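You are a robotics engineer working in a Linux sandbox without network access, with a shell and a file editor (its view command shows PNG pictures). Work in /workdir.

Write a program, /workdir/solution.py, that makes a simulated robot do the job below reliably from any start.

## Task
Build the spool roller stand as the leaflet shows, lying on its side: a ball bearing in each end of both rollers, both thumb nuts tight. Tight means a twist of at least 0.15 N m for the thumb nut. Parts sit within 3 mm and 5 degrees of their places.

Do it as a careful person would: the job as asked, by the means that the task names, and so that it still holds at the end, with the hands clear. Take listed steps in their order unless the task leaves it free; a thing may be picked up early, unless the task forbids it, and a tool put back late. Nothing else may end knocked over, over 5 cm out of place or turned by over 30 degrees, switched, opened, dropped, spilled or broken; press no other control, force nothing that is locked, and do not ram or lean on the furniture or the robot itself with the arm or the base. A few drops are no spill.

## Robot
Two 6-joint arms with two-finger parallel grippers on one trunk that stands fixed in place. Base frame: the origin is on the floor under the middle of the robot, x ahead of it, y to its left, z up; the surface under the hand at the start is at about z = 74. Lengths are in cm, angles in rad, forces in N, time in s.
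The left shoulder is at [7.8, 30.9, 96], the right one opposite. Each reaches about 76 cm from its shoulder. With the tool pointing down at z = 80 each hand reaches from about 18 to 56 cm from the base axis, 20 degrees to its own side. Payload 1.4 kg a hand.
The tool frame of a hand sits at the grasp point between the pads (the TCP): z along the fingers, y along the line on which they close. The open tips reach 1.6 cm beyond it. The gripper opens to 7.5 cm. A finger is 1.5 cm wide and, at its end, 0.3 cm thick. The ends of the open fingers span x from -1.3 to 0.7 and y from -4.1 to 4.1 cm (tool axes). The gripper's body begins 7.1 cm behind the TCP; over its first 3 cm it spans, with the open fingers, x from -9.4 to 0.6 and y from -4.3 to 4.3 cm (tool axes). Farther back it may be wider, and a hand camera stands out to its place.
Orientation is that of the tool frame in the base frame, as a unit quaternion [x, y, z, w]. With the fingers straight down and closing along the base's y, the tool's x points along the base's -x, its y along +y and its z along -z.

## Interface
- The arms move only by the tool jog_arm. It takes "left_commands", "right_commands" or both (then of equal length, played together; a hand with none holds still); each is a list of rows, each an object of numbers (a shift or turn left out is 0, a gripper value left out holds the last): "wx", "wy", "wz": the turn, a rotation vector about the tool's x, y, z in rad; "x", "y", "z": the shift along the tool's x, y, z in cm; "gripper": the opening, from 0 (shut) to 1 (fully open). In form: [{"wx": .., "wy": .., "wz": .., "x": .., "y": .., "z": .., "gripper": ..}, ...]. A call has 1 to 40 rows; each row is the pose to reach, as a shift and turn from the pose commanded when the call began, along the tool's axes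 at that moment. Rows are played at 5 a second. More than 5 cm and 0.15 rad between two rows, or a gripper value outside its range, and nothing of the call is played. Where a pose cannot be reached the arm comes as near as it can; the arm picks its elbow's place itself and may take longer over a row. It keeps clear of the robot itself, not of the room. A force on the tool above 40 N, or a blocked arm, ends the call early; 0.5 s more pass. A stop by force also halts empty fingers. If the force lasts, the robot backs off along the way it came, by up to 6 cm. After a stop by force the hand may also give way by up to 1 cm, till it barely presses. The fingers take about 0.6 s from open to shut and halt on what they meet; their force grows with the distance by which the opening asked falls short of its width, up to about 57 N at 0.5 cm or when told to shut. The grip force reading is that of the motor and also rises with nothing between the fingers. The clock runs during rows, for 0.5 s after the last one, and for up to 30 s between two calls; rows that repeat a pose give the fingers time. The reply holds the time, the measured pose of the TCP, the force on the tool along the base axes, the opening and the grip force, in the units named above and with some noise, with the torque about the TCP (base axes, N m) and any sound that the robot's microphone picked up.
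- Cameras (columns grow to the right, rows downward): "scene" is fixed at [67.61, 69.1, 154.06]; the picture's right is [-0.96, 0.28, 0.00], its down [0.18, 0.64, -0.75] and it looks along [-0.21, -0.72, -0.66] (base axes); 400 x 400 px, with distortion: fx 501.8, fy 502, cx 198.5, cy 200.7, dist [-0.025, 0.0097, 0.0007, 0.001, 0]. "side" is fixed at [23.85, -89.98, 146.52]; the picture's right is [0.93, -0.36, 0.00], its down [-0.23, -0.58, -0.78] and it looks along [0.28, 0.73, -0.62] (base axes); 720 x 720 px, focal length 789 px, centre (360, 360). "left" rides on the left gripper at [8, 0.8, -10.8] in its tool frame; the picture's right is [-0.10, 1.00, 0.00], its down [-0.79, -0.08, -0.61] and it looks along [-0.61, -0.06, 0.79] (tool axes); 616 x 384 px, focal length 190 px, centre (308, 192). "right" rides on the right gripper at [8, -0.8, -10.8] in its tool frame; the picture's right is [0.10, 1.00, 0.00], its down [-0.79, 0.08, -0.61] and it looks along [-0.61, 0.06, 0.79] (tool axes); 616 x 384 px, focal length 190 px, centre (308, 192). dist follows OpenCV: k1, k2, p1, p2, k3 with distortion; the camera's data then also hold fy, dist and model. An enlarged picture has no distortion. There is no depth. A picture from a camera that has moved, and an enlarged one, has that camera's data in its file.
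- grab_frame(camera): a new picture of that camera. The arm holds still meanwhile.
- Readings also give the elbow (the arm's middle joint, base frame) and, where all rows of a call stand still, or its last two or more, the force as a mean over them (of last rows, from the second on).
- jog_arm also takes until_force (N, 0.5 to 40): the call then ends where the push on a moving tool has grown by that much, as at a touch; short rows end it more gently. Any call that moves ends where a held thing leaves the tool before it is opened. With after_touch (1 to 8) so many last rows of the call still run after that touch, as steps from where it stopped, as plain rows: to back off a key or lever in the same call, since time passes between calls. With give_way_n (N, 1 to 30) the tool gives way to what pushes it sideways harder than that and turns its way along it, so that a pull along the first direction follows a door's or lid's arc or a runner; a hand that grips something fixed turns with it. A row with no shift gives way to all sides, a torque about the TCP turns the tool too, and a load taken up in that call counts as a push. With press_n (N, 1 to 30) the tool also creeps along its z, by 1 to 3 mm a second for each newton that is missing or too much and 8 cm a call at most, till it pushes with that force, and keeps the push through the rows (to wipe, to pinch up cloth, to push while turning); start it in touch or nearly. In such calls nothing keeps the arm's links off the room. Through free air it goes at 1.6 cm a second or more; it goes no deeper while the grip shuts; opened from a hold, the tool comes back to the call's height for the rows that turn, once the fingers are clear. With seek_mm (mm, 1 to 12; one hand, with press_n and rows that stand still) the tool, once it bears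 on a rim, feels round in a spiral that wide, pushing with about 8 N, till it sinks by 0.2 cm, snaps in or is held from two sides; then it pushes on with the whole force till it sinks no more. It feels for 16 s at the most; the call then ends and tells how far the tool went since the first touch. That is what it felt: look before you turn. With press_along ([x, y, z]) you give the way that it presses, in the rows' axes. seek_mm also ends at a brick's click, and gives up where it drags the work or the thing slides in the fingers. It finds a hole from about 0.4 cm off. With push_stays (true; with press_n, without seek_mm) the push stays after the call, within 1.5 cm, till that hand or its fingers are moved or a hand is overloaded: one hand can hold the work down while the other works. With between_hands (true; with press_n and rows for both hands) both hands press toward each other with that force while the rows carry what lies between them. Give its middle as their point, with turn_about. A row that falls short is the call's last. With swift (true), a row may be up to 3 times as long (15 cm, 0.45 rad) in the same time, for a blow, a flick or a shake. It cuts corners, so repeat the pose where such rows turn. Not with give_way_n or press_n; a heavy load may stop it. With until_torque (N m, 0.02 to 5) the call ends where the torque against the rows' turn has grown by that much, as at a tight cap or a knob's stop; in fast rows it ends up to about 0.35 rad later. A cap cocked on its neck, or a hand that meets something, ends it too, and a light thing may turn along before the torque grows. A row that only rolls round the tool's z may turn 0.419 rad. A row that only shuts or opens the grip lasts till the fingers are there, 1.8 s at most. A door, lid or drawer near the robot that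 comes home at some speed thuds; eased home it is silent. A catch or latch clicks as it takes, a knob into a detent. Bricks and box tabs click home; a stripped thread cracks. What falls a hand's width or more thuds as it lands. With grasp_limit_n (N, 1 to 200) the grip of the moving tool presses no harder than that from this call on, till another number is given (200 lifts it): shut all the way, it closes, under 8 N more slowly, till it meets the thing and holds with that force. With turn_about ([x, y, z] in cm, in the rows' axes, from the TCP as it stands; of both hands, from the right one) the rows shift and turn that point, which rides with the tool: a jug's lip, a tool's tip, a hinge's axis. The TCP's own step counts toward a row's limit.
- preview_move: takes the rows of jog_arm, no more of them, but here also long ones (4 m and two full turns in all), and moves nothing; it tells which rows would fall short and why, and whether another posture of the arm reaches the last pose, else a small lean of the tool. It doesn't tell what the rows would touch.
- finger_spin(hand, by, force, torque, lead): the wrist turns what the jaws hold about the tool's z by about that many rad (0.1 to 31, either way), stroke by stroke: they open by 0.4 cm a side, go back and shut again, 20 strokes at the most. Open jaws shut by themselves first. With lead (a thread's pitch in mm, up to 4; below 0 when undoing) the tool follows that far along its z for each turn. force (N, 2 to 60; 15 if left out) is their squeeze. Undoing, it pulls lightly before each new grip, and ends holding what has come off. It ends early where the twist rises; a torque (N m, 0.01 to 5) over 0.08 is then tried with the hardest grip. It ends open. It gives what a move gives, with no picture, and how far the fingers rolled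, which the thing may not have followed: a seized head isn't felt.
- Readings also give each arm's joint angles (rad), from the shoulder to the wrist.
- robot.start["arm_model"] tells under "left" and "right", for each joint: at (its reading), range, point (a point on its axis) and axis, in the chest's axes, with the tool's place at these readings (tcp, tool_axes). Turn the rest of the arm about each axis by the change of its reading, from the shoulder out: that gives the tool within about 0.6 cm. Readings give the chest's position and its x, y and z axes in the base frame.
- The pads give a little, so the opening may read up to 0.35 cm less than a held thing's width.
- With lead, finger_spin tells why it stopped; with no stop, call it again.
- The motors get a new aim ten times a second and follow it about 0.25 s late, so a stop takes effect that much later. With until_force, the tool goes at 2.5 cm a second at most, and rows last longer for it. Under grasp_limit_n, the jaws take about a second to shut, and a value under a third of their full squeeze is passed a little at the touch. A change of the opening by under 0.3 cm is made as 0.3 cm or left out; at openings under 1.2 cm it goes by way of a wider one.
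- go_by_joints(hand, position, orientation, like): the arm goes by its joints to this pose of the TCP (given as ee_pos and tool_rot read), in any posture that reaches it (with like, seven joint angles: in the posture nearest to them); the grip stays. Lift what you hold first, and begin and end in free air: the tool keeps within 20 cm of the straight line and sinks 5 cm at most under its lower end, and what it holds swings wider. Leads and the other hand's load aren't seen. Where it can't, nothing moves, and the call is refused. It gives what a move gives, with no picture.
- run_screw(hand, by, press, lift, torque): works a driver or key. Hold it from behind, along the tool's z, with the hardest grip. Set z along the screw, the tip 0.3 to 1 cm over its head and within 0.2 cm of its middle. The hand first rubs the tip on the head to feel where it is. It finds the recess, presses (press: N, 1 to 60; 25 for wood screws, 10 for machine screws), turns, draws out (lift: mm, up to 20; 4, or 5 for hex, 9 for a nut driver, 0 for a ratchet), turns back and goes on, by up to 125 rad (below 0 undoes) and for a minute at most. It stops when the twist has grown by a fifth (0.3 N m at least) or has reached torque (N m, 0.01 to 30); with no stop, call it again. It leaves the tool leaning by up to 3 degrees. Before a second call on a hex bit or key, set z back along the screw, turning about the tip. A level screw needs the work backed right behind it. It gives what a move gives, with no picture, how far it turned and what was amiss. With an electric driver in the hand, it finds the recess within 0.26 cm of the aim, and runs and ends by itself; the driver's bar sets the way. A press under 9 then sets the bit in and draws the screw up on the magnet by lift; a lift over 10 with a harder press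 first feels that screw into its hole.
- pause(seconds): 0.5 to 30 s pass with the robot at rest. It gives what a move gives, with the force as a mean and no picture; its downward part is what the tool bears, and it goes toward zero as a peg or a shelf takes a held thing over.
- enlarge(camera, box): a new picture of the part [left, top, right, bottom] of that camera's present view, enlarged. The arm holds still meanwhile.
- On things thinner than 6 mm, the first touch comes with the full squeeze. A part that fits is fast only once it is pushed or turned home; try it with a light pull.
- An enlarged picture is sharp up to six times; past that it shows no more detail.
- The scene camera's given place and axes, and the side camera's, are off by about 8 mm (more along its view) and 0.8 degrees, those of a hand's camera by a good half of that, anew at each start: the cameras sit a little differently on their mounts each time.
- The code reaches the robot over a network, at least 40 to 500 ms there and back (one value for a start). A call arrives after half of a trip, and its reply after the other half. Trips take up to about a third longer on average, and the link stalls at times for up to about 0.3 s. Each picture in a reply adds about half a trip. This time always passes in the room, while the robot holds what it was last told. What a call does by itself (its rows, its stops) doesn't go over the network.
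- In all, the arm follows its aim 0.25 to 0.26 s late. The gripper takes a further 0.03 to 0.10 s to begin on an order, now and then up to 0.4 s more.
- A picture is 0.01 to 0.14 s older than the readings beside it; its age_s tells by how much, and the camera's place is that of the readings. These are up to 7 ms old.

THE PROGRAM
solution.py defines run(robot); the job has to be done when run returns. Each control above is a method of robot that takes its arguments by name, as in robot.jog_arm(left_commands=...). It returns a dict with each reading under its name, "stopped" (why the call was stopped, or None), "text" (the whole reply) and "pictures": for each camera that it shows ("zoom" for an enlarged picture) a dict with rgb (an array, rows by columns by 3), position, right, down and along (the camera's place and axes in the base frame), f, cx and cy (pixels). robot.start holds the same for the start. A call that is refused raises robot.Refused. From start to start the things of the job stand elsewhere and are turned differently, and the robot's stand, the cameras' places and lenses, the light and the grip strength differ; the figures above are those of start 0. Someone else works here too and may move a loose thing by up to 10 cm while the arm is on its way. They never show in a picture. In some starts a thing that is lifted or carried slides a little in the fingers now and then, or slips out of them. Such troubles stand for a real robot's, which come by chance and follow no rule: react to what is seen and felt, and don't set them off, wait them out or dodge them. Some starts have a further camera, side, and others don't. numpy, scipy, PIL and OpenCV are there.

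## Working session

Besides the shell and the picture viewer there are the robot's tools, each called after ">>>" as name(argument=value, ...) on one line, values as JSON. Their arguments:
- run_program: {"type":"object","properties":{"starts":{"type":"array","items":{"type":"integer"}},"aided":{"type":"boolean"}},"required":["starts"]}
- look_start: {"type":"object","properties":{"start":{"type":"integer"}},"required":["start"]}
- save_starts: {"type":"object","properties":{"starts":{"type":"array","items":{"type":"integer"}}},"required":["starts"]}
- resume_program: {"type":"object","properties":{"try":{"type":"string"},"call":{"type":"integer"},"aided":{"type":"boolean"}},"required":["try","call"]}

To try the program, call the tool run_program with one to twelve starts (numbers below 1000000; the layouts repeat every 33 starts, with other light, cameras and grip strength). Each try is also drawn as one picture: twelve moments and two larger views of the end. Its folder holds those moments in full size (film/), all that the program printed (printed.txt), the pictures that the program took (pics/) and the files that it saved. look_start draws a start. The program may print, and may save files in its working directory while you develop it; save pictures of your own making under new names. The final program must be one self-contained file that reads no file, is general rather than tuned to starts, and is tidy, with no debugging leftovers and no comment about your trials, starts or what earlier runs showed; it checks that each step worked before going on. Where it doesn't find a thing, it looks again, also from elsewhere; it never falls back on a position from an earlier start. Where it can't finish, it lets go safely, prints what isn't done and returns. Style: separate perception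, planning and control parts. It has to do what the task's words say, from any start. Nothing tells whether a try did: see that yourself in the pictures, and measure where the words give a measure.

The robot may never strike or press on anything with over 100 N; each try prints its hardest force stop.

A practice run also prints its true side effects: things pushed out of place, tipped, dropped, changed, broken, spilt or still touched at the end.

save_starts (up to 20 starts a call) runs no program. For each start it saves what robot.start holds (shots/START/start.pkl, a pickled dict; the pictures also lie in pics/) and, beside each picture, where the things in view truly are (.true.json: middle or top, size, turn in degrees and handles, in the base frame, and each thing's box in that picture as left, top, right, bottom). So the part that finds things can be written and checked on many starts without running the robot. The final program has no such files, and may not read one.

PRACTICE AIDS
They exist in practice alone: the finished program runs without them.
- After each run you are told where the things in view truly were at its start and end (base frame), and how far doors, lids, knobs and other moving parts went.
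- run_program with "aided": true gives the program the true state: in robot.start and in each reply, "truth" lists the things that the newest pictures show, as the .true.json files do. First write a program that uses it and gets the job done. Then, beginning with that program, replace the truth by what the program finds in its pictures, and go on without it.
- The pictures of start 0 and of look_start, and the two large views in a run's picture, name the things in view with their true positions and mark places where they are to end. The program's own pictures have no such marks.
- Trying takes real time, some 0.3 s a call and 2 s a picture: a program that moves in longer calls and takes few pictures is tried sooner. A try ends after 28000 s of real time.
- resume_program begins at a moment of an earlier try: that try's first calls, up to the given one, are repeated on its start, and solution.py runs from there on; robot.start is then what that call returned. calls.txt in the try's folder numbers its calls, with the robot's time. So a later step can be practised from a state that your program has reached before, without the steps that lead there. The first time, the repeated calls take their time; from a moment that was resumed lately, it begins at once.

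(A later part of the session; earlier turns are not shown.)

```bash
cd /workdir && wc -l src/*.py && ls dev
```

```text
   114 src/a_base.py
   411 src/b_shapes.py
    91 src/b_zchain.py
   259 src/c_vision.py
   196 src/d_belief.py
   248 src/e_eye.py
   408 src/f_plan.py
   112 src/g_arm.py
   135 src/h_cell.py
   155 src/i_scout.py
   286 src/j_fitter.py
   148 src/k_nuts.py
    75 src/l_job.py
  2638 total
V.pkl
__pycache__
bias.py
build.py
dims0.py
dims1.py
dims2.py
ed.py
ex.py
fric.py
h.py
kin.py
lay.py
lg
mont.py
montage.py
pic.py
show.py
slips.py
sol.py
stub.py
t1.py
t10.py
t11.py
t12.py
t13.py
t2.py
t3.py
t4.py
t5.py
t6.py
t7.py
t8.py
t9.py
t_a.py
t_all.py
t_far.py
t_fit.py
t_oor.py
t_plan.py
t_r2.py
t_r3.py
t_reach.py
t_roll.py
t_span.py
t_sweep.py
t_top.py
viz.py
```

```bash
cd /workdir && cat src/a_base.py src/b_zchain.py src/d_belief.py src/f_plan.py
```

```text
"""Builds the spool roller stand with two soft arms that are guided by their hand cameras.

The file has five parts: geometry, perception, planning, control and the job itself.
Lengths are in cm, angles in rad, and poses are 4 x 4 matrices.
"""
import collections
import contextlib
import functools
import itertools
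from dataclasses import dataclass, field, replace

import cv2
import numpy as np
from scipy.linalg import block_diag
from scipy.spatial import ConvexHull
from scipy.spatial.transform import Rotation
from scipy.stats import siegelslopes

# ======================================================================================
# Geometry
# ======================================================================================

UP = np.array([0.0, 0.0, 1.0])
HANDS = ("left", "right")
SIDES = {"left": 1, "right": -1}
OTHER = {"left": "right", "right": "left"}
DEG = np.pi / 180


def unit(v):
    v = np.asarray(v, float)
    return v / np.maximum(np.linalg.norm(v, axis=-1, keepdims=True), 1e-12)


def norm(v):
    return float(np.linalg.norm(v))


def wrap(angle, period=2 * np.pi):
    return (angle + period / 2) % period - period / 2


def rot(vector):
    return cv2.Rodrigues(np.asarray(vector, float))[0]


def rot_z(angle):
    return rot([0.0, 0.0, angle])


def rot_vector(matrix):
    return Rotation.from_matrix(matrix).as_rotvec()


def nearest_rotation(matrix):
    return Rotation.from_matrix(matrix).as_matrix()


def turn_between(a, b):
    """The smallest rotation that takes direction a to direction b."""
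    a, b = unit(a), unit(b)
    axis = np.cross(a, b)
    return rot(unit(axis) * np.arctan2(norm(axis), a @ b))


def angle_between(a, b):
    return float(np.arccos(np.clip(unit(a) @ unit(b), -1, 1)))


def pose(position=(0, 0, 0), rotation=None):
    result = np.eye(4)
    result[:3, 3] = position
    if rotation is not None:
        result[:3, :3] = rotation
    return result


def inv(p):
    return pose(-p[:3, :3].T @ p[:3, 3], p[:3, :3].T)


def apply(p, points):
    return np.asarray(points, float) @ p[:3, :3].T + p[:3, 3]


def shifted(p, shift):
    return pose(p[:3, 3] + shift, p[:3, :3])


def difference(a, b):
    """Shift and turn from pose a to pose b, in the axes of a."""
    step = inv(a) @ b
    return np.r_[step[:3, 3], rot_vector(step[:3, :3])]


def stepped(p, step):
    return p @ pose(step[:3], rot(step[3:]))


def blend(a, b, share):
    return stepped(a, difference(a, b) * share)


def heading(p):
    return float(np.arctan2(p[1, 0], p[0, 0]))


def lean(p):
    return angle_between(p[:3, 2], UP)


def upright(p):
    """The same pose with its z axis turned to the vertical."""
    return pose(p[:3, 3], turn_between(p[:3, 2], UP) @ p[:3, :3])


# ======================================================================================
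# Geometry: the arms
# ======================================================================================

def skew(v):
    return np.cross(np.eye(3), v)


def poses(positions, rotations):
    """Like pose, for any number of them."""
    result = np.zeros(np.shape(rotations)[:-2] + (4, 4))
    result[..., :3, :3], result[..., :3, 3], result[..., 3, 3] = rotations, positions, 1
    return result


class Chain:
    """The kinematics of one arm as its readings describe it; all methods take whole batches."""
    STRAIGHTEST = 0.52            # with a straighter elbow, the joints' friction reads as a force on the tool
    WRIST_STOP = np.pi / 2

    def __init__(self, start, hand):
        model = start["arm_model"][hand]
        chest = pose(start["chest position"], nearest_rotation(np.transpose(start["chest axes"])))
        used = [i for i, (low, high) in enumerate(model["range"]) if high > low]
        self.home = np.array(model["at"])[used]
        self.low, self.high = np.array(model["range"])[used].T
        self.low[2] = self.STRAIGHTEST
        self.points = apply(chest, np.array(model["point"])[used])
        self.axes = unit(np.array(model["axis"])[used] @ chest[:3, :3].T)
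        self.tool = chest @ pose(model["tcp"], nearest_rotation(np.transpose(model["tool_axes"])))
        self.shoulder = self.points[0]
        self.generators = np.zeros((len(used), 4, 4))
        for generator, axis, point in zip(self.generators, self.axes, self.points):
            generator[:3, :3], generator[:3, 3] = skew(axis), np.cross(point, axis)

    def links(self, joints):
        """How each link has moved from its home; the links are the first axis of the result."""
        turns = np.moveaxis(np.asarray(joints) - self.home, -1, 0)[..., None, None]
        steps = [np.eye(4) + np.sin(t) * g + (1 - np.cos(t)) * (g @ g) for t, g in zip(turns, self.generators)]
        return np.array(list(itertools.accumulate(steps, np.matmul)))

    def forward(self, joints):
        return self.links(joints)[-1] @ self.tool

    def motion(self, joints):
        """The tool's pose, and the shift and turn that each joint gives the tool's point."""
        links = self.links(joints)
        tool = links[-1] @ self.tool
        axes = np.einsum("j...ab,jb->j...a", links[..., :3, :3], self.axes)
        points = np.einsum("j...ab,jb->j...a", links[..., :3, :3], self.points) + links[..., :3, 3]
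        return tool, np.moveaxis(np.concatenate([np.cross(axes, tool[..., :3, 3] - points), axes], -1), 0, -1)

    def bearing(self, points):
        away = np.asarray(points)[..., :2] - self.shoulder[:2]
        return np.arctan2(away[..., 1], away[..., 0])

    def seed(self, targets):
        """The home posture, swung round to each target and rolled like it."""
        joints = np.tile(self.home, (len(targets), 1))
        swing = wrap(self.bearing(targets[:, :3, 3]) - self.bearing(self.tool[:3, 3]))
        joints[:, 0] += swing * np.sign(self.axes[0, 2])
        turn = np.swapaxes(self.forward(joints)[:, :3, :3], 1, 2) @ targets[:, :3, :3]
        roll = np.arctan2(turn[:, 1, 0] - turn[:, 0, 1], turn[:, 0, 0] + turn[:, 1, 1])
        joints[:, -1] = wrap(joints[:, -1] + roll * np.sign(self.axes[-1] @ self.tool[:3, 2]))
        return joints

    def inverse(self, targets, seed=None, rounds=25):
        """The joints for each target, whatever their limits, and whether they do reach it."""
        batch = np.reshape(targets, (-1, 4, 4))
        joints = self.seed(batch) if seed is None else np.array(np.broadcast_to(seed, (len(batch), 6)))
        scale = np.array([1, 1, 1, 20, 20, 20])
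        busy = np.arange(len(batch))
        for _ in range(rounds):
            tool, motion = self.motion(joints[busy])
            turn = Rotation.from_matrix(batch[busy, :3, :3] @ np.swapaxes(tool[:, :3, :3], 1, 2)).as_rotvec()
            miss = np.hstack([batch[busy, :3, 3] - tool[:, :3, 3], turn]) * scale
            off = np.abs(miss).max(1) > 1e-3
            busy, miss, motion = busy[off], miss[off], motion[off] * scale[:, None]
            if not len(busy):
                break
            back = np.swapaxes(motion, 1, 2)
            step = np.linalg.solve(back @ motion + 0.3 * np.eye(6), back @ miss[..., None])[..., 0]
            joints[busy] += step / np.maximum(1, np.abs(step).max(1, keepdims=True) / 0.4)
        shape = np.shape(targets)[:-2]
        return joints.reshape(shape + (6,)), ~np.isin(np.arange(len(batch)), busy).reshape(shape)

    def room(self, joints):
        """How far the joint that is nearest to a limit is from it."""
        return np.minimum(joints - self.low, self.high - joints).min(-1)


# ======================================================================================
# Perception: where the hands and the things truly are
# ======================================================================================

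BENCH = 74.0


@dataclass(eq=False)
class Thing:
    """A part that stands or lies somewhere."""
    shape: Shape
    pose: np.ndarray

    @property
    def place(self):
        return self.pose[:3, 3]


@dataclass
class Load:
    """A part in the fingers, with its pose in the tool's axes."""
    shape: Shape
    pose: np.ndarray
    width: float


def carried(lever, axes):
    """Maps a shift and turn at one point, in base axes, to those at a point lever away, in the given axes."""
    return np.block([[axes.T, -axes.T @ skew(lever)], [np.zeros((3, 3)), axes.T]])


class Belief:
    """A Kalman filter over the errors of both arms' readings and the poses of the things on the bench."""

    ARM_DOUBT = np.array([[0.03, 0.03, 0.03, 0.045, 0.045, 0.055],      # the zero of each joint
                          [0.0, 0.02, 0.02, 0.03, 0.03, 0.03],          # how it sags under the hand's weight
                          [0.003, 0.003, 0.003, 0.004, 0.004, 0.004],   # its error in the present posture alone
                          [0.7, 0.7, 0.7, 0.012, 0.014, 0.002],         # shift and turn of the shoulder
                          [0.15, 0.15, 0.15, 0.008, 0.008, 0.008]])     # and of the fingers on the wrist
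    JOINT_NOISE = np.array([0.0015, 0.001, 0.001, 0.0015, 0.0015, 0.0015])
    HAND_WEIGHT_AT, CAMERA_AT = np.array([-4.5, 0.0, -14.0]), np.array([8.0, 0.0, -10.8])

    def __init__(self, start):
        self.chains = {hand: Chain(start, hand) for hand in HANDS}
        self.joints = {hand: chain.home.copy() for hand, chain in self.chains.items()}
        self.errors = {hand: np.zeros_like(self.ARM_DOUBT) for hand in HANDS}
        self.openings = {hand: float(start[hand + "_width"]) for hand in HANDS}
        self.loads = dict.fromkeys(HANDS)
        self.things = []
        self.last_seen = dict.fromkeys(NEEDED, np.array([45.0, 0.0, BENCH]))
        self.slots = {}
        self.covariance = np.zeros((0, 0))
        for hand in HANDS:
            self.open_slot(hand, self.ARM_DOUBT.ravel())

    def open_slot(self, key, deviations):
        size = len(self.covariance)
        self.slots[key] = np.arange(size, size + len(deviations))
        self.covariance = block_diag(self.covariance, doubt_of(deviations))

    # ---- the arms

    def levers(self, tool, motion):
        arm = tool[..., :3, :3] @ self.HAND_WEIGHT_AT
        return (motion[..., 4, :] * arm[..., :1] - motion[..., 3, :] * arm[..., 1:2] - motion[..., 2, :]) / 40

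    def ends(self, hand):
        """The corrections that stand before and behind the arm's chain."""
        shoulder = pose(self.chains[hand].shoulder)
        return stepped(shoulder, self.errors[hand][3]) @ inv(shoulder), stepped(np.eye(4), self.errors[hand][4])

    def bend(self, hand, joints):
        zero, sag, local = self.errors[hand][:3]
        return zero + local + sag * self.levers(*self.chains[hand].motion(joints))

    def tool(self, hand, joints=None):
        """The tool's true pose at these readings of the joints, or at the present ones."""
        joints = self.joints[hand] if joints is None else joints
        before, behind = self.ends(hand)
        return before @ self.chains[hand].forward(joints + self.bend(hand, joints)) @ behind

    def joints_for(self, hand, targets):
        """The readings at which the tool truly has these poses, and the room that they leave to the limits.

        The wrist's stop goes by where the tool truly is, which may be a little farther out than is believed.
        """
        chain, (before, behind) = self.chains[hand], self.ends(hand)
        bent, reached = chain.inverse(inv(before) @ targets @ inv(behind))
        joints = bent - self.bend(hand, bent - self.bend(hand, bent))
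        farther = poses(targets[..., :3, 3] + radial(chain.bearing(targets[..., :3, 3])), targets[..., :3, :3])
        wrist = chain.inverse(farther, bent.reshape(-1, 6), 2)[0][..., 3]
        return joints, np.where(reached, np.minimum(chain.room(joints), chain.WRIST_STOP - wrist), -1.0)

    def arm_moved(self, hand, joints):
        local = self.slots[hand][12:18]
        keep = np.exp(-norm(joints - self.joints[hand]) / 0.6)
        self.joints[hand] = joints
        self.errors[hand][2] *= keep
        self.covariance[local] *= keep
        self.covariance[:, local] *= keep
        self.covariance[local, local] += (1 - keep ** 2) * self.ARM_DOUBT[2] ** 2 + self.JOINT_NOISE ** 2

    def arm_pushed(self, hand):
        """A load bends the arm in ways that its readings do not show."""
        local = self.slots[hand][12:18]
        self.covariance[local, local] += self.ARM_DOUBT[2] ** 2

    # ---- the things

    def add(self, shape, where, shift, turn, rise=0.02):
        thing = Thing(shape, where)
        self.things.append(thing)
        self.open_slot(thing, np.zeros(6))
        self.put(thing, where, shift, turn, rise)
        return thing

    def put(self, thing, where, shift, turn, rise=0.02):
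        """Forgets where the thing was, and takes it to be about here."""
        slot = self.slots[thing]
        thing.pose = where
        self.covariance[slot] = self.covariance[:, slot] = 0
        self.covariance[slot, slot] = np.square([shift, shift, rise, 0.002, 0.002, turn if thing.shape.symmetry else 1e-4])

    def remove(self, thing):
        self.things.remove(thing)
        gone = self.slots.pop(thing)
        self.covariance = np.delete(np.delete(self.covariance, gone, 0), gone, 1)
        self.slots = {key: slot - len(gone) * (slot > gone[0]) for key, slot in self.slots.items()}

    def lose(self, shape, where):
        """Notes where to look first for what has gone from this pose."""
        self.last_seen.update((part, place[:3, 3]) for part, place in shape.pieces(where))

    def loosen(self, thing, shift, turn):
        """The thing may have been moved by about so much."""
        level = self.slots[thing][[0, 1, 5]]
        self.covariance[level, level] += np.square([shift, shift, turn if thing.shape.symmetry else 0])

    def all(self, shape):
        return [thing for thing in self.things if thing.shape.part is shape]

    def pieces(self):
        """All parts on the bench and on the stand, each with its pose."""
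        return [piece for thing in self.things for piece in thing.shape.pieces(thing.pose)]

    def lacking(self, shape):
        """How many parts of this shape are neither on the bench, nor on the stand, nor in a hand."""
        held = [piece for load in self.loads.values() if load for piece in load.shape.pieces(load.pose)]
        return NEEDED[shape] - sum(part is shape for part, _ in self.pieces() + held)

    def holder_of(self, kind):
        return next((hand for hand, load in self.loads.items() if load and isinstance(load.shape, kind)), None)

    @property
    def stand(self):
        return next((thing for thing in self.things if isinstance(thing.shape, AxlePlate)), None)

    def expectation(self, hand, thing):
        """How each unknown moves the thing as this hand's camera sees it, and how far that may be off in all."""
        tool, motion = self.chains[hand].motion(self.joints[hand] + self.bend(hand, self.joints[hand]))
        at_tool = np.hstack([motion, motion * self.levers(tool, motion), motion,
                             carried(tool[:3, 3] - self.chains[hand].shoulder, np.eye(3)),
< truncated lines 370-568 >
... - joints[..., 2], 0, None) + 2 * np.clip(joints[..., 2] - 2.5, 0, None)
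            awkward = 4 * np.clip(0.2 - room, 0, None) + 0.15 * joints[..., 5] ** 2 + elbow
            costs = np.maximum(costs, np.where(room > JOINT_MARGIN, awkward, np.inf))
        return costs

    def best_of(self, tools, costs, opening, obstacles):
        """The cheapest of these tool poses once clearance is counted in, as its cost and index."""
        best = np.inf, 0
        for index in np.argsort(costs):
            if costs[index] >= best[0]:
                break
            finger_gap, hand_gap = self.clearance(tools[index], opening, obstacles)
            if finger_gap > 0.05 and hand_gap > 0.3:
                best = min(best, (costs[index] + 2 * max(0.8 - finger_gap, 0) + max(2 - hand_gap, 0), index))
        return best

    def best_pose(self, hand, shape, where, tool, opening, rises, obstacles):
        """The best of the poses that look like where, for a part that is held so; gives its cost too."""
        choices = equivalents(shape, where)
        tools = choices @ tool
        cost, index = self.best_of(tools, self.reach_costs(hand, tools, rises), opening, obstacles)
        return cost, choices[index]

    def transfer(self, thing, goal, rises, holds=None, hands=HANDS, way=None):
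        """The cost, the hand and the hold, in the thing's axes, that take it to the goal best.

        At the goal it is upright, unless way is the shape that it has when fallen.
        """
        shape, way = thing.shape, way or thing.shape.part
        obstacles = self.obstacles([thing])
        holds = HOLDS[shape] if holds is None else holds
        starts, ends = equivalents(shape, thing.pose), equivalents(way, goal) @ way.inner @ inv(shape.inner)
        picks = starts @ np.array([hold.tool for hold in holds])[:, None]
        places = ends @ np.array([hold.tool @ hold.swing for hold in holds])[:, None]
        best = NO_PLAN
        for hand in hands:
            pick_costs, place_costs = self.reach_costs(hand, picks, (0, 3.5)), self.reach_costs(hand, places, rises)
            bounds = pick_costs.min(1) + place_costs.min(1) + [hold.cost for hold in holds]
            for k in np.argsort(bounds):
                if bounds[k] >= best[0]:
                    break
                hold = holds[k]
                pick_cost, index = self.best_of(picks[k], pick_costs[k], hold.opening, obstacles)
                place_cost, _ = self.best_of(places[k], place_costs[k], hold.width + 0.7, obstacles)
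                if pick_cost + place_cost + hold.cost < best[0]:
                    turn = inv(thing.pose) @ starts[index]
                    part = turn @ shape.inner if isinstance(shape, Fallen) else hold.part
                    best = pick_cost + place_cost + hold.cost, hand, replace(hold, tool=turn @ hold.tool, part=part)
        return best

    def rooms(self, shape, spots, without=None):
        """How much bare bench a part would have around it in each of these poses."""
        bare = self.bench.bare & (self.bench.inland > 1.5)
        if without:
            bare |= self.bench.beneath(without.shape, without.pose, 1.0)
        for thing in self.belief.things:
            if thing is not without:
                bare &= ~self.bench.beneath(thing.shape, thing.pose, 1.5 if thing.shape.height > 5 else 0.5)
        outline = np.einsum("sij,nj->sni", spots[:, :3, :3], shape.skin()[::4]) + spots[:, None, :3, 3]
        return self.bench.distances(bare)[self.bench.index(outline)].min(1)

    def spot_costs(self, spots):
        """How ill these poses suit the stand: far from a hand, askew, short of room, or in the way of low parts."""
        room = self.rooms(PLATE, spots, self.belief.stand)
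        axles = spots[:, None, :2, 3] + spots[:, None, :2, 0] * [[-Plate.pitch], [Plate.pitch]]
        far = np.max([np.linalg.norm(axles - chain.shoulder[:2], axis=-1).max(1) for chain in self.belief.chains.values()], 0)
        askew = np.arcsin(np.clip(np.abs(spots[:, 0, 0]), 0, 1))
        costs = (np.clip(far - 47, 0, None) / 8) ** 2 + (askew / (28 * DEG)) ** 3 + (np.clip(5 - room, 0, None) / 3) ** 2
        costs += (np.clip(np.abs(spots[:, 0, 3] - 40) - 2, 0, None) / 7) ** 2
        for thing in self.belief.things:
            if thing.shape.height < 5:
                local = np.einsum("sji,snj->sni", spots[:, :3, :3], apply(thing.pose, thing.shape.skin()[::7]) - spots[:, None, :3, 3])
                gaps = np.linalg.norm(np.clip(np.abs(local[..., :2]) - [Plate.length / 2, Plate.width / 2], 0, None), axis=-1)
                costs += (np.clip(5.5 - gaps.mean(1), 0, None) / 1.2) ** 2
        return np.where(room > 0.9, costs, np.inf)

    def work_spots(self):
        """Better poses for the stand than its present one, the best first."""
        stand = self.belief.stand
        grid = itertools.product(np.arange(33, 56), np.arange(-18, 19), np.arange(60, 121, 7.5) * DEG)
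        spots = np.array([pose((x, y, BENCH), rot_z(turn)) for x, y, turn in grid])
        costs = self.spot_costs(spots)
        present = self.spot_costs(stand.pose[None])[0] if stand else np.inf
        return self.spread_out(spots, np.where(costs + 0.8 < present, costs, np.inf), 2.5)

    def free_spots(self, shape, near):
        """Poses in which a part has room on the bench, the nearest first."""
        turns = np.arange(0, max(shape.symmetry, DEG), np.pi / 6)
        places = [(x, y, BENCH) for x, y in itertools.product(np.arange(28, 56), np.arange(-46, 47))]
        spots = np.array([pose(place, rot_z(turn)) for place in places for turn in turns]).reshape(len(places), -1, 4, 4)
        room = self.rooms(shape, spots.reshape(-1, 4, 4)).reshape(len(places), -1).min(1)
        costs = np.linalg.norm(spots[:, 0, :2, 3] - near[:2], axis=1) + 6 * np.clip(6 - room, 0, None)
        chosen = self.spread_out(spots[:, 0], np.where(room > 1.0, costs, np.inf), 5.0)
        return [spot @ pose(rotation=rot_z(turn)) for spot in chosen for turn in turns]

    @staticmethod
    def spread_out(spots, costs, apart, count=8):
        chosen = []
        for index in np.argsort(costs):
            if np.isinf(costs[index]) or len(chosen) == count:
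                break
            if all(norm(spots[index, :3, 3] - other[:3, 3]) > apart for other in chosen):
                chosen.append(spots[index])
        return chosen

    def nearer_hand(self, point):
        return min(HANDS, key=lambda hand: norm(point[:2] - self.belief.chains[hand].shoulder[:2]))

    def vantage(self, hand, point, swerve=0.0):
        """A pose from which the hand's camera sees this point clear of the fingers."""
        course = self.belief.chains[hand].bearing(point) + swerve
        for tilt in np.arange(0, 36, 5) * DEG:
            rotation = tool_rotation(course, tilt)
            camera = rotation @ Belief.CAMERA_AT
            ahead = (BENCH + 18 + camera[2] - point[2]) * np.tan(tilt + 20 * DEG)
            place = np.r_[point[:2] - camera[:2] - ahead * radial(course)[:2], BENCH + 18]
            tool = pose(np.maximum(place, [26, -np.inf, 0]), rotation)
            if self.belief.joints_for(hand, tool)[1] > JOINT_MARGIN:
                break
        return tool

    @staticmethod
    def gap_between(tools, openings):
        """The room that two hands leave between them."""
        solids = [[s.moved(tool) for s in gripper_solids(opening) + [HAND_CAMERA, WRIST]]
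                  for tool, opening in zip(tools, openings)]
        skins = [np.vstack([solid.skin for solid in hand]) for hand in solids]
        return min(solid.distance(skin).min() for hand, skin in zip(solids, skins[::-1]) for solid in hand)

    def sweep(self, hand, place, tilts, partner):
        """The cost of the best stroke for a nut at this place, and that stroke; partner is the other tool's pose."""
        obstacles = self.obstacles()
        step, most = 10 * DEG, 16
        courses = self.belief.chains[hand].bearing(place) + step * np.arange(-12, 13)
        best = np.inf, None
        for tilt in tilts:
            tools = np.array([nut_tool(place, course, tilt) for course in courses])
            costs = self.reach_costs(hand, tools, (-0.7, 2.5))
            for k in np.flatnonzero(np.isfinite(costs)):
                gap = min(self.clearance(tools[k], 2 * Nut.radius + 1.2, obstacles)[1],
                          self.gap_between((tools[k], partner), (4.0, Plate.width)) - 1.2)
                costs[k] += max(2 - gap, 0) if gap > 0.3 else np.inf
            for count in range(3, most + 1):
                means = np.convolve(costs, np.ones(count + 1) / (count + 1), "valid")
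                cost = means.min() + 2 * (most / count - 1) + tilt ** 2
                if cost < best[0]:
                    best = cost, Sweep(hand, tilt, courses[means.argmin() + count], courses[means.argmin()])
        return best

    def teamwork(self, stand, end):
        """How one hand steadies the stand while the other turns the nut at this end: cost, hold and sweep."""
        place = apply(stand, (end * Plate.pitch, 0, Nut.seat))
        hand = "left" if place[1] > stand[1, 3] else "right"
        best = NO_PLAN
        for hold in steadying_holds(-end):
            tools = stand @ hold.tool[None]
            cost, _ = self.best_of(tools, self.reach_costs(OTHER[hand], tools, (0, 3)), hold.opening, self.obstacles())
            if cost + hold.cost < best[0]:
                extra, sweep = self.sweep(hand, place, np.arange(10, 41, 10) * DEG, tools[0])
                best = min(best, (cost + hold.cost + extra, hold, sweep), key=lambda plan: plan[0])
        return best

    def arc(self, hand, start, centre, angle, step, sink=0.0):
        """Joints that turn the tool clockwise about the vertical through a point while it sinks."""
        shares = np.linspace(0, 1, int(abs(angle) / step) + 2)[1:]
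        turns = np.array([pose(centre - UP * sink * share, rot_z(-angle * share)) for share in shares])
        return self.eased(hand, turns @ pose(-centre) @ start)

    def way_back(self, hand, target, centre):
        """Joints that pause for the fingers to open, lift them off a nut, and wind the tool back and down on the target."""
        here, gate = self.belief.tool(hand), shifted(target, UP * (self.RUN_IN + 0.7))
        clear = shifted(here, UP * max(gate[2, 3] - here[2, 3], 0.1))
        angle = wrap(course_of(target) - course_of(here) - np.pi / 2) + np.pi / 2
        above = pose(centre, rot_z(-angle)) @ pose(-centre) @ gate
        return np.vstack([self.eased(hand, np.array([here] * 4)), self.line(hand, clear, 0.7), self.line(hand, above, 1.0, clear),
                          self.arc(hand, above, centre, -angle, 0.14),
                          self.run_in(hand, self.eased(hand, target[None])[0], self.BACK_OFF)])

    def eased(self, hand, targets):
        """Joints for these poses, each tilted outward and drawn inward as far as it takes to reach it."""
        chain = self.belief.chains[hand]
        joints, room = self.belief.joints_for(hand, targets)
        for tilt in np.arange(2, 60, 2) * DEG:
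            short = np.flatnonzero(room < JOINT_MARGIN / 2)
            if not len(short):
                return joints
            outward = radial(chain.bearing(targets[short, :3, 3]))
            turns = Rotation.from_rotvec(np.cross(outward, UP) * tilt).as_matrix()
            places = targets[short, :3, 3] - outward * max(tilt - 20 * DEG, 0) * 20
            joints[short], room[short] = self.belief.joints_for(hand, poses(places, turns @ targets[short, :3, :3]))
        raise Trouble(f"the {hand} hand cannot reach {targets[-1, :3, 3].round(1)}")

    def line(self, hand, target, step, start=None):
        """Joints along a straight line, in steps of about that many cm."""
        start = self.belief.tool(hand) if start is None else start
        change = difference(start, target)
        count = int(np.ceil(max(norm(change[:3]) / step, norm(change[3:]) / min(0.08 * step, 0.11), 1e-3)))
        return self.eased(hand, np.array([stepped(start, change * k / count) for k in range(1, count + 1)]))

    def lifted(self, hand, tool):
        """The same pose, raised till the hand and its load pass over everything."""
        points = [FINGERS[1][0].skin, HAND_CAMERA.skin]
        load = self.belief.loads[hand]
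        if load:
            points.append(apply(load.pose, load.shape.skin()))
        return shifted(tool, UP * max(0.0, self.TRAVEL_LEVEL - apply(tool, np.vstack(points))[:, 2].min()))

    def route(self, hand, target):
        """Joints that raise the hand, and joints that swing it across and bring it straight down on the target."""
        start = self.belief.tool(hand)
        rise = self.line(hand, self.lifted(hand, start), 1.8)
        gate = shifted(target, UP * self.RUN_IN)
        above = self.lifted(hand, gate)
        descent = np.vstack([self.eased(hand, above[None]), self.line(hand, gate, 1.8, above)])
        shares = np.linspace(0, 1, 200)[:, None]
        joints = rise[-1] + (descent[0] - rise[-1]) * shares
        tools = self.belief.tool(hand, joints)
        spans = np.array([difference(a, b) for a, b in itertools.pairwise(tools)])
        length = np.maximum(np.linalg.norm(spans[:, :3], axis=1) / 3.2, np.linalg.norm(spans[:, 3:], axis=1) / 0.11)
        count = int(np.ceil(1.25 * length.sum())) + 1
        phases = np.linspace(0, 1, count + 1)[1:]
        picked = np.searchsorted(np.cumsum(length), (phases - 0.25 * np.sin(2 * np.pi * phases) / (2 * np.pi)) * length.sum())
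        swing = self.eased(hand, np.array([self.lifted(hand, tool) for tool in tools[np.minimum(picked, 199)]]))
        return rise, np.vstack([swing, descent, self.run_in(hand, self.eased(hand, target[None])[0], self.BACK_OFF)])

    def run_in(self, hand, goal, back_off):
        """The last stretch to a goal, on which each joint moves the same way every time and so takes up its play."""
        gate = self.eased(hand, shifted(self.belief.tool(hand, goal), UP * self.RUN_IN)[None])[0]
        drops, sides = np.array([[1, 1, 1, 0.8, 0.55, 0.3, 0.1, 0], [1, 1, 1, 0.6, 0.25, 0, 0, 0]])[..., None]
        return goal + (gate - goal) * drops - back_off * sides

    def correction(self, hand, target, point):
        """A hop that brings a point on the tool to where the target has it, sparing the sticky wrist if it can."""
        joints = self.belief.joints[hand]
        change = self.eased(hand, target[None])[0] - joints
        if np.abs(change[4:]).max() > 0.009:
            return self.run_in(hand, joints + change, self.BACK_OFF)
        tool, motion = self.belief.chains[hand].motion(joints)
        effect = np.diag([1, 1, 1, 3, 3, 3]) @ carried(tool[:3, :3] @ point, np.eye(3)) @ motion
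        change[:4] += np.linalg.lstsq(effect[:, :4], effect[:, 4:] @ change[4:], rcond=None)[0]
        change[4:] = 0
        return self.run_in(hand, joints + change, self.BACK_OFF * [1, 0, 0, 0, 0, 0])
```

```bash
cd /workdir && sed -n 160,196p src/d_belief.py; sed -n 1,168p src/f_plan.py
```

```text
    def expectation(self, hand, thing):
        """How each unknown moves the thing as this hand's camera sees it, and how far that may be off in all."""
        tool, motion = self.chains[hand].motion(self.joints[hand] + self.bend(hand, self.joints[hand]))
        at_tool = np.hstack([motion, motion * self.levers(tool, motion), motion,
                             carried(tool[:3, 3] - self.chains[hand].shoulder, np.eye(3)),
                             block_diag(tool[:3, :3], tool[:3, :3])])
        slopes = np.zeros((6, len(self.covariance)))
        slopes[:, self.slots[hand]] = -carried(thing.place - tool[:3, 3], thing.pose[:3, :3]) @ at_tool
        slopes[:, self.slots[thing]] = np.eye(6)
        depth = apply(inv(thing.pose) @ tool, self.CAMERA_AT) * thing.shape.depth_error
        noise = doubt_of(np.repeat(thing.shape.fit_error, 3)) + block_diag(np.outer(depth, depth), np.zeros((3, 3)))
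        return slopes, slopes @ self.covariance @ slopes.T + noise

    def correct(self, hand, thing, fit):
        """Takes in a fit that began from the expectation; refuses one that is too unlikely."""
        slopes, doubt = self.expectation(hand, thing)
        step = difference(thing.pose, fit.pose)
        if step @ np.linalg.solve(doubt, step) > 45:
            return False
        self.update(slopes, doubt, step, fit.spread)
        return True

    def rest_at(self, thing, height):
        """The thing is now known to rest this high above the bench."""
        slopes = np.eye(len(self.covariance))[self.slots[thing][2:3]]
        noise = doubt_of(0.02)
        self.update(slopes, slopes @ self.covariance @ slopes.T + noise, np.array([BENCH + height - thing.place[2]]), 0)

    def update(self, slopes, doubt, step, spread):
        gain = np.linalg.solve(doubt, slopes @ self.covariance).T
        change = gain @ step
        self.covariance -= gain @ (doubt - spread) @ gain.T
        self.covariance = (self.covariance + self.covariance.T) / 2
        for each in HANDS:
            self.errors[each] += change[self.slots[each]].reshape(self.ARM_DOUBT.shape)
        for each in self.things:
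            each.pose = stepped(each.pose, change[self.slots[each]])


# ======================================================================================
# Planning: ways to hold each part
# ======================================================================================

FULL_OPENING = 7.5
POINTING_DOWN = np.diag([-1.0, 1.0, -1.0])
JOINT_MARGIN = 0.04
NO_PLAN = np.inf, None, None


class Trouble(Exception):
    """A step did not work out."""


class Missing(Trouble):
    """A part does not show where it should be."""


def tool_rotation(course, tilt=0.0, roll=0.0):
    """Fingers down and the camera behind them, then tilted forward along the course and rolled sideways."""
    return rot_z(course) @ rot([0, -tilt, 0]) @ POINTING_DOWN @ rot([roll, 0, 0])


def course_of(tool):
    return float(np.arctan2(-tool[0, 1], tool[1, 1]))


def tilt_of(tool):
    return float(np.arctan2(-tool[2, 0], -tool[2, 2]))


@dataclass
class Hold:
    """The tool's pose in a part's axes, the part's width between the pads, and the opening to come with."""
    tool: np.ndarray
    width: float
    opening: float
    cost: float
    swing: np.ndarray = field(default_factory=pose)       # the step that the tool makes on the part as the fingers close
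    part: np.ndarray = field(default_factory=pose)        # for a fallen part, its own axes as it is taken

    @property
    def askew(self):
        return norm(rot_vector(self.swing[:3, :3])) > DEG


def pinch(point, course, tilt, width, spare, roll=0.0, cost=0.0):
    """A hold whose fingertips come down to the level of this point, on both sides of it."""
    rotation = tool_rotation(course, tilt, roll)
    contact = np.array([0.05 + 0.5 * tilt, 0, 1.6])
    place = np.asarray(point) + UP * (0.55 - abs(contact[0])) * abs(np.sin(tilt)) - rotation @ contact
    return Hold(pose(place, rotation), width, min(width + spare, FULL_OPENING), cost)


def tilted(point, course, width, spare, best, most=45):
    """Holds at all tilts; those near the best one, in degrees, cost least."""
    return [pinch(point, course, tilt * DEG, width, spare, cost=((tilt - best) / 22) ** 2)
            for tilt in range(0, most + 1, 5)]


def side_plate_holds():
    """Holds at the middle and the ends. To reach a far plate the fingers come askew, and turn it as they close."""
    holds = [replace(hold, cost=hold.cost + 1) for hold in tilted((0, 0, 0.12), 0, Plate.width, 1.8, 10)]
    for along, tilt, askew in itertools.product((0, -5.8, 5.8), range(0, 41, 10), range(-4, 5)):
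        if tilt >= 30 or not askew:
            point, cost = (along, 0, -0.25), ((tilt - 10) / 22) ** 2 + abs(along) / 2 + 1.5 * abs(askew)
            hold = pinch(point, 6 * askew * DEG, tilt * DEG, Plate.width, 1.8 + abs(askew) / 4, -2 * askew * DEG, cost)
            holds.append(replace(hold, swing=inv(hold.tool) @ pinch(point, 0, tilt * DEG, 0, 0).tool))
    return holds


def righting_holds(point, width, spare):
    """Holds on a fallen part, most of them so steep that the tool can swing through a right angle."""
    return [pinch(point, course, tilt * DEG, width, spare, cost=0.5 * (tilt < 0))
            for course in (0, np.pi) for tilt in (-35, -30, -25, 0, 20, 30, 35, 40, 45)]


HOLDS = {
    SIDE_PLATE: side_plate_holds(),
    BRACE: tilted((0, 0, 6.4), np.pi / 2, Brace.width, 1.8, 15),
    ROLLER: tilted((0, 0, 6.5), 0, 2 * Roller.flange_radius, 1.8, 15),
    BEARING: tilted((0, 0, 0.12), 0, 2 * Bearing.radius, 1.6, 10, 40),
    NUT: tilted((0, 0, 0.25), 0, 2 * Nut.radius, 1.6, 0, 40),
    LYING_BRACE: righting_holds((2.2, 0, 0.12), Brace.width, 1.8),
    LYING_ROLLER: righting_holds((3.55, 0, 1.1), 2 * Roller.flange_radius, 1.8),
}


def stand_holds(stand):
    """The stand is held by an axle, or by the side plate once a nut keeps that on."""
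    if stand.has(NUT):
        return tilted((0, 0, SidePlate.seat - 0.25), 0, Plate.width, 1.8, 10, 30)
    height = 9.45 if stand.has(SIDE_PLATE) else 8.7 if stand.has(BRACE) else 7.0
    return [hold for course in np.arange(0, 360, 15) * DEG
            for hold in tilted((Plate.pitch, 0, height), course, 2 * AxlePlate.radius, 2.6, 10)]


def nut_tool(place, course, tilt):
    """The tool's pose for turning the nut whose underside is at this place."""
    return pinch(place + 0.5 * UP, course, tilt, 0, 0).tool


def steadying_holds(end):
    """Holds on one end of the side plate that lean away from the other end, in the stand's axes."""
    return [pinch((end * 6.3, 0, 8.3), np.pi * (end > 0), tilt * DEG, Plate.width, 1.8, cost=((tilt - 50) / 22) ** 2)
            for tilt in (30, 40, 50, 60)]


@dataclass
class Sweep:
    """How a hand turns a nut: the tool's tilt, and the courses at which a stroke begins and ends."""
    hand: str
    tilt: float
    first: float
    last: float

    @property
    def span(self):
        return self.first - self.last


def equivalents(shape, where):
    """All poses in which the part would look the same."""
    step = shape.symmetry or 15 * DEG
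    return np.array([where @ pose(rotation=rot_z(turn)) for turn in np.arange(0, 2 * np.pi - 1e-6, step)])


# ======================================================================================
# Planning: reach, clearance and paths
# ======================================================================================

class Planner:
    """Chooses holds, places and paths from what is believed."""
    TRAVEL_LEVEL = BENCH + 12.5       # no part on the bench reaches up to here
    RUN_IN = 0.9
    BACK_OFF = np.array([0.011, 0, 0, 0, 0.03, 0.04])

    def __init__(self, belief, bench):
        self.belief, self.bench = belief, bench

    def obstacles(self, without=()):
        """Points on the known parts, and points on whatever else covers the bench."""
        parts = [apply(t.pose, t.shape.skin()) for t in self.belief.things if t not in without]
        return np.vstack(parts + [np.zeros((0, 3))]), self.bench.clutter()

    @staticmethod
    def clearance(tool, opening, obstacles):
        """The gaps that the fingers leave, and that the rest of the hand leaves."""
        parts, clutter = (apply(inv(tool), p[np.linalg.norm(p - tool[:3, 3], axis=1) < 34]) for p in obstacles)
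        fingers = gripper_solids(opening)[:-1]
        near = parts[np.linalg.norm(parts, axis=1) < 14]
        finger_gap = min(solid.distance(near).min(initial=9.0) for solid in fingers)
        if min(apply(tool, solid.skin)[:, 2].min() for solid in fingers) < BENCH:
            finger_gap = 0.0
        everything = np.vstack([parts, clutter])
        hand_gap = min(min(solid.distance(everything).min(initial=9.0), apply(tool, solid.skin)[:, 2].min() - BENCH)
                       for solid in (GRIPPER_BODY, HAND_CAMERA, WRIST))
        return finger_gap, hand_gap

    def reach_costs(self, hand, tools, rises):
        """What each of these tool poses costs in posture, when the tool has to be that much higher too."""
        costs = 0.0
        for rise in rises:
            joints, room = self.belief.joints_for(hand, pose(UP * rise) @ tools)
            elbow = 8 * np.clip(0.9 - joints[..., 2], 0, None) + 2 * np.clip(joints[..., 2] - 2.5, 0, None)
            awkward = 4 * np.clip(0.2 - room, 0, None) + 0.15 * joints[..., 5] ** 2 + elbow
```

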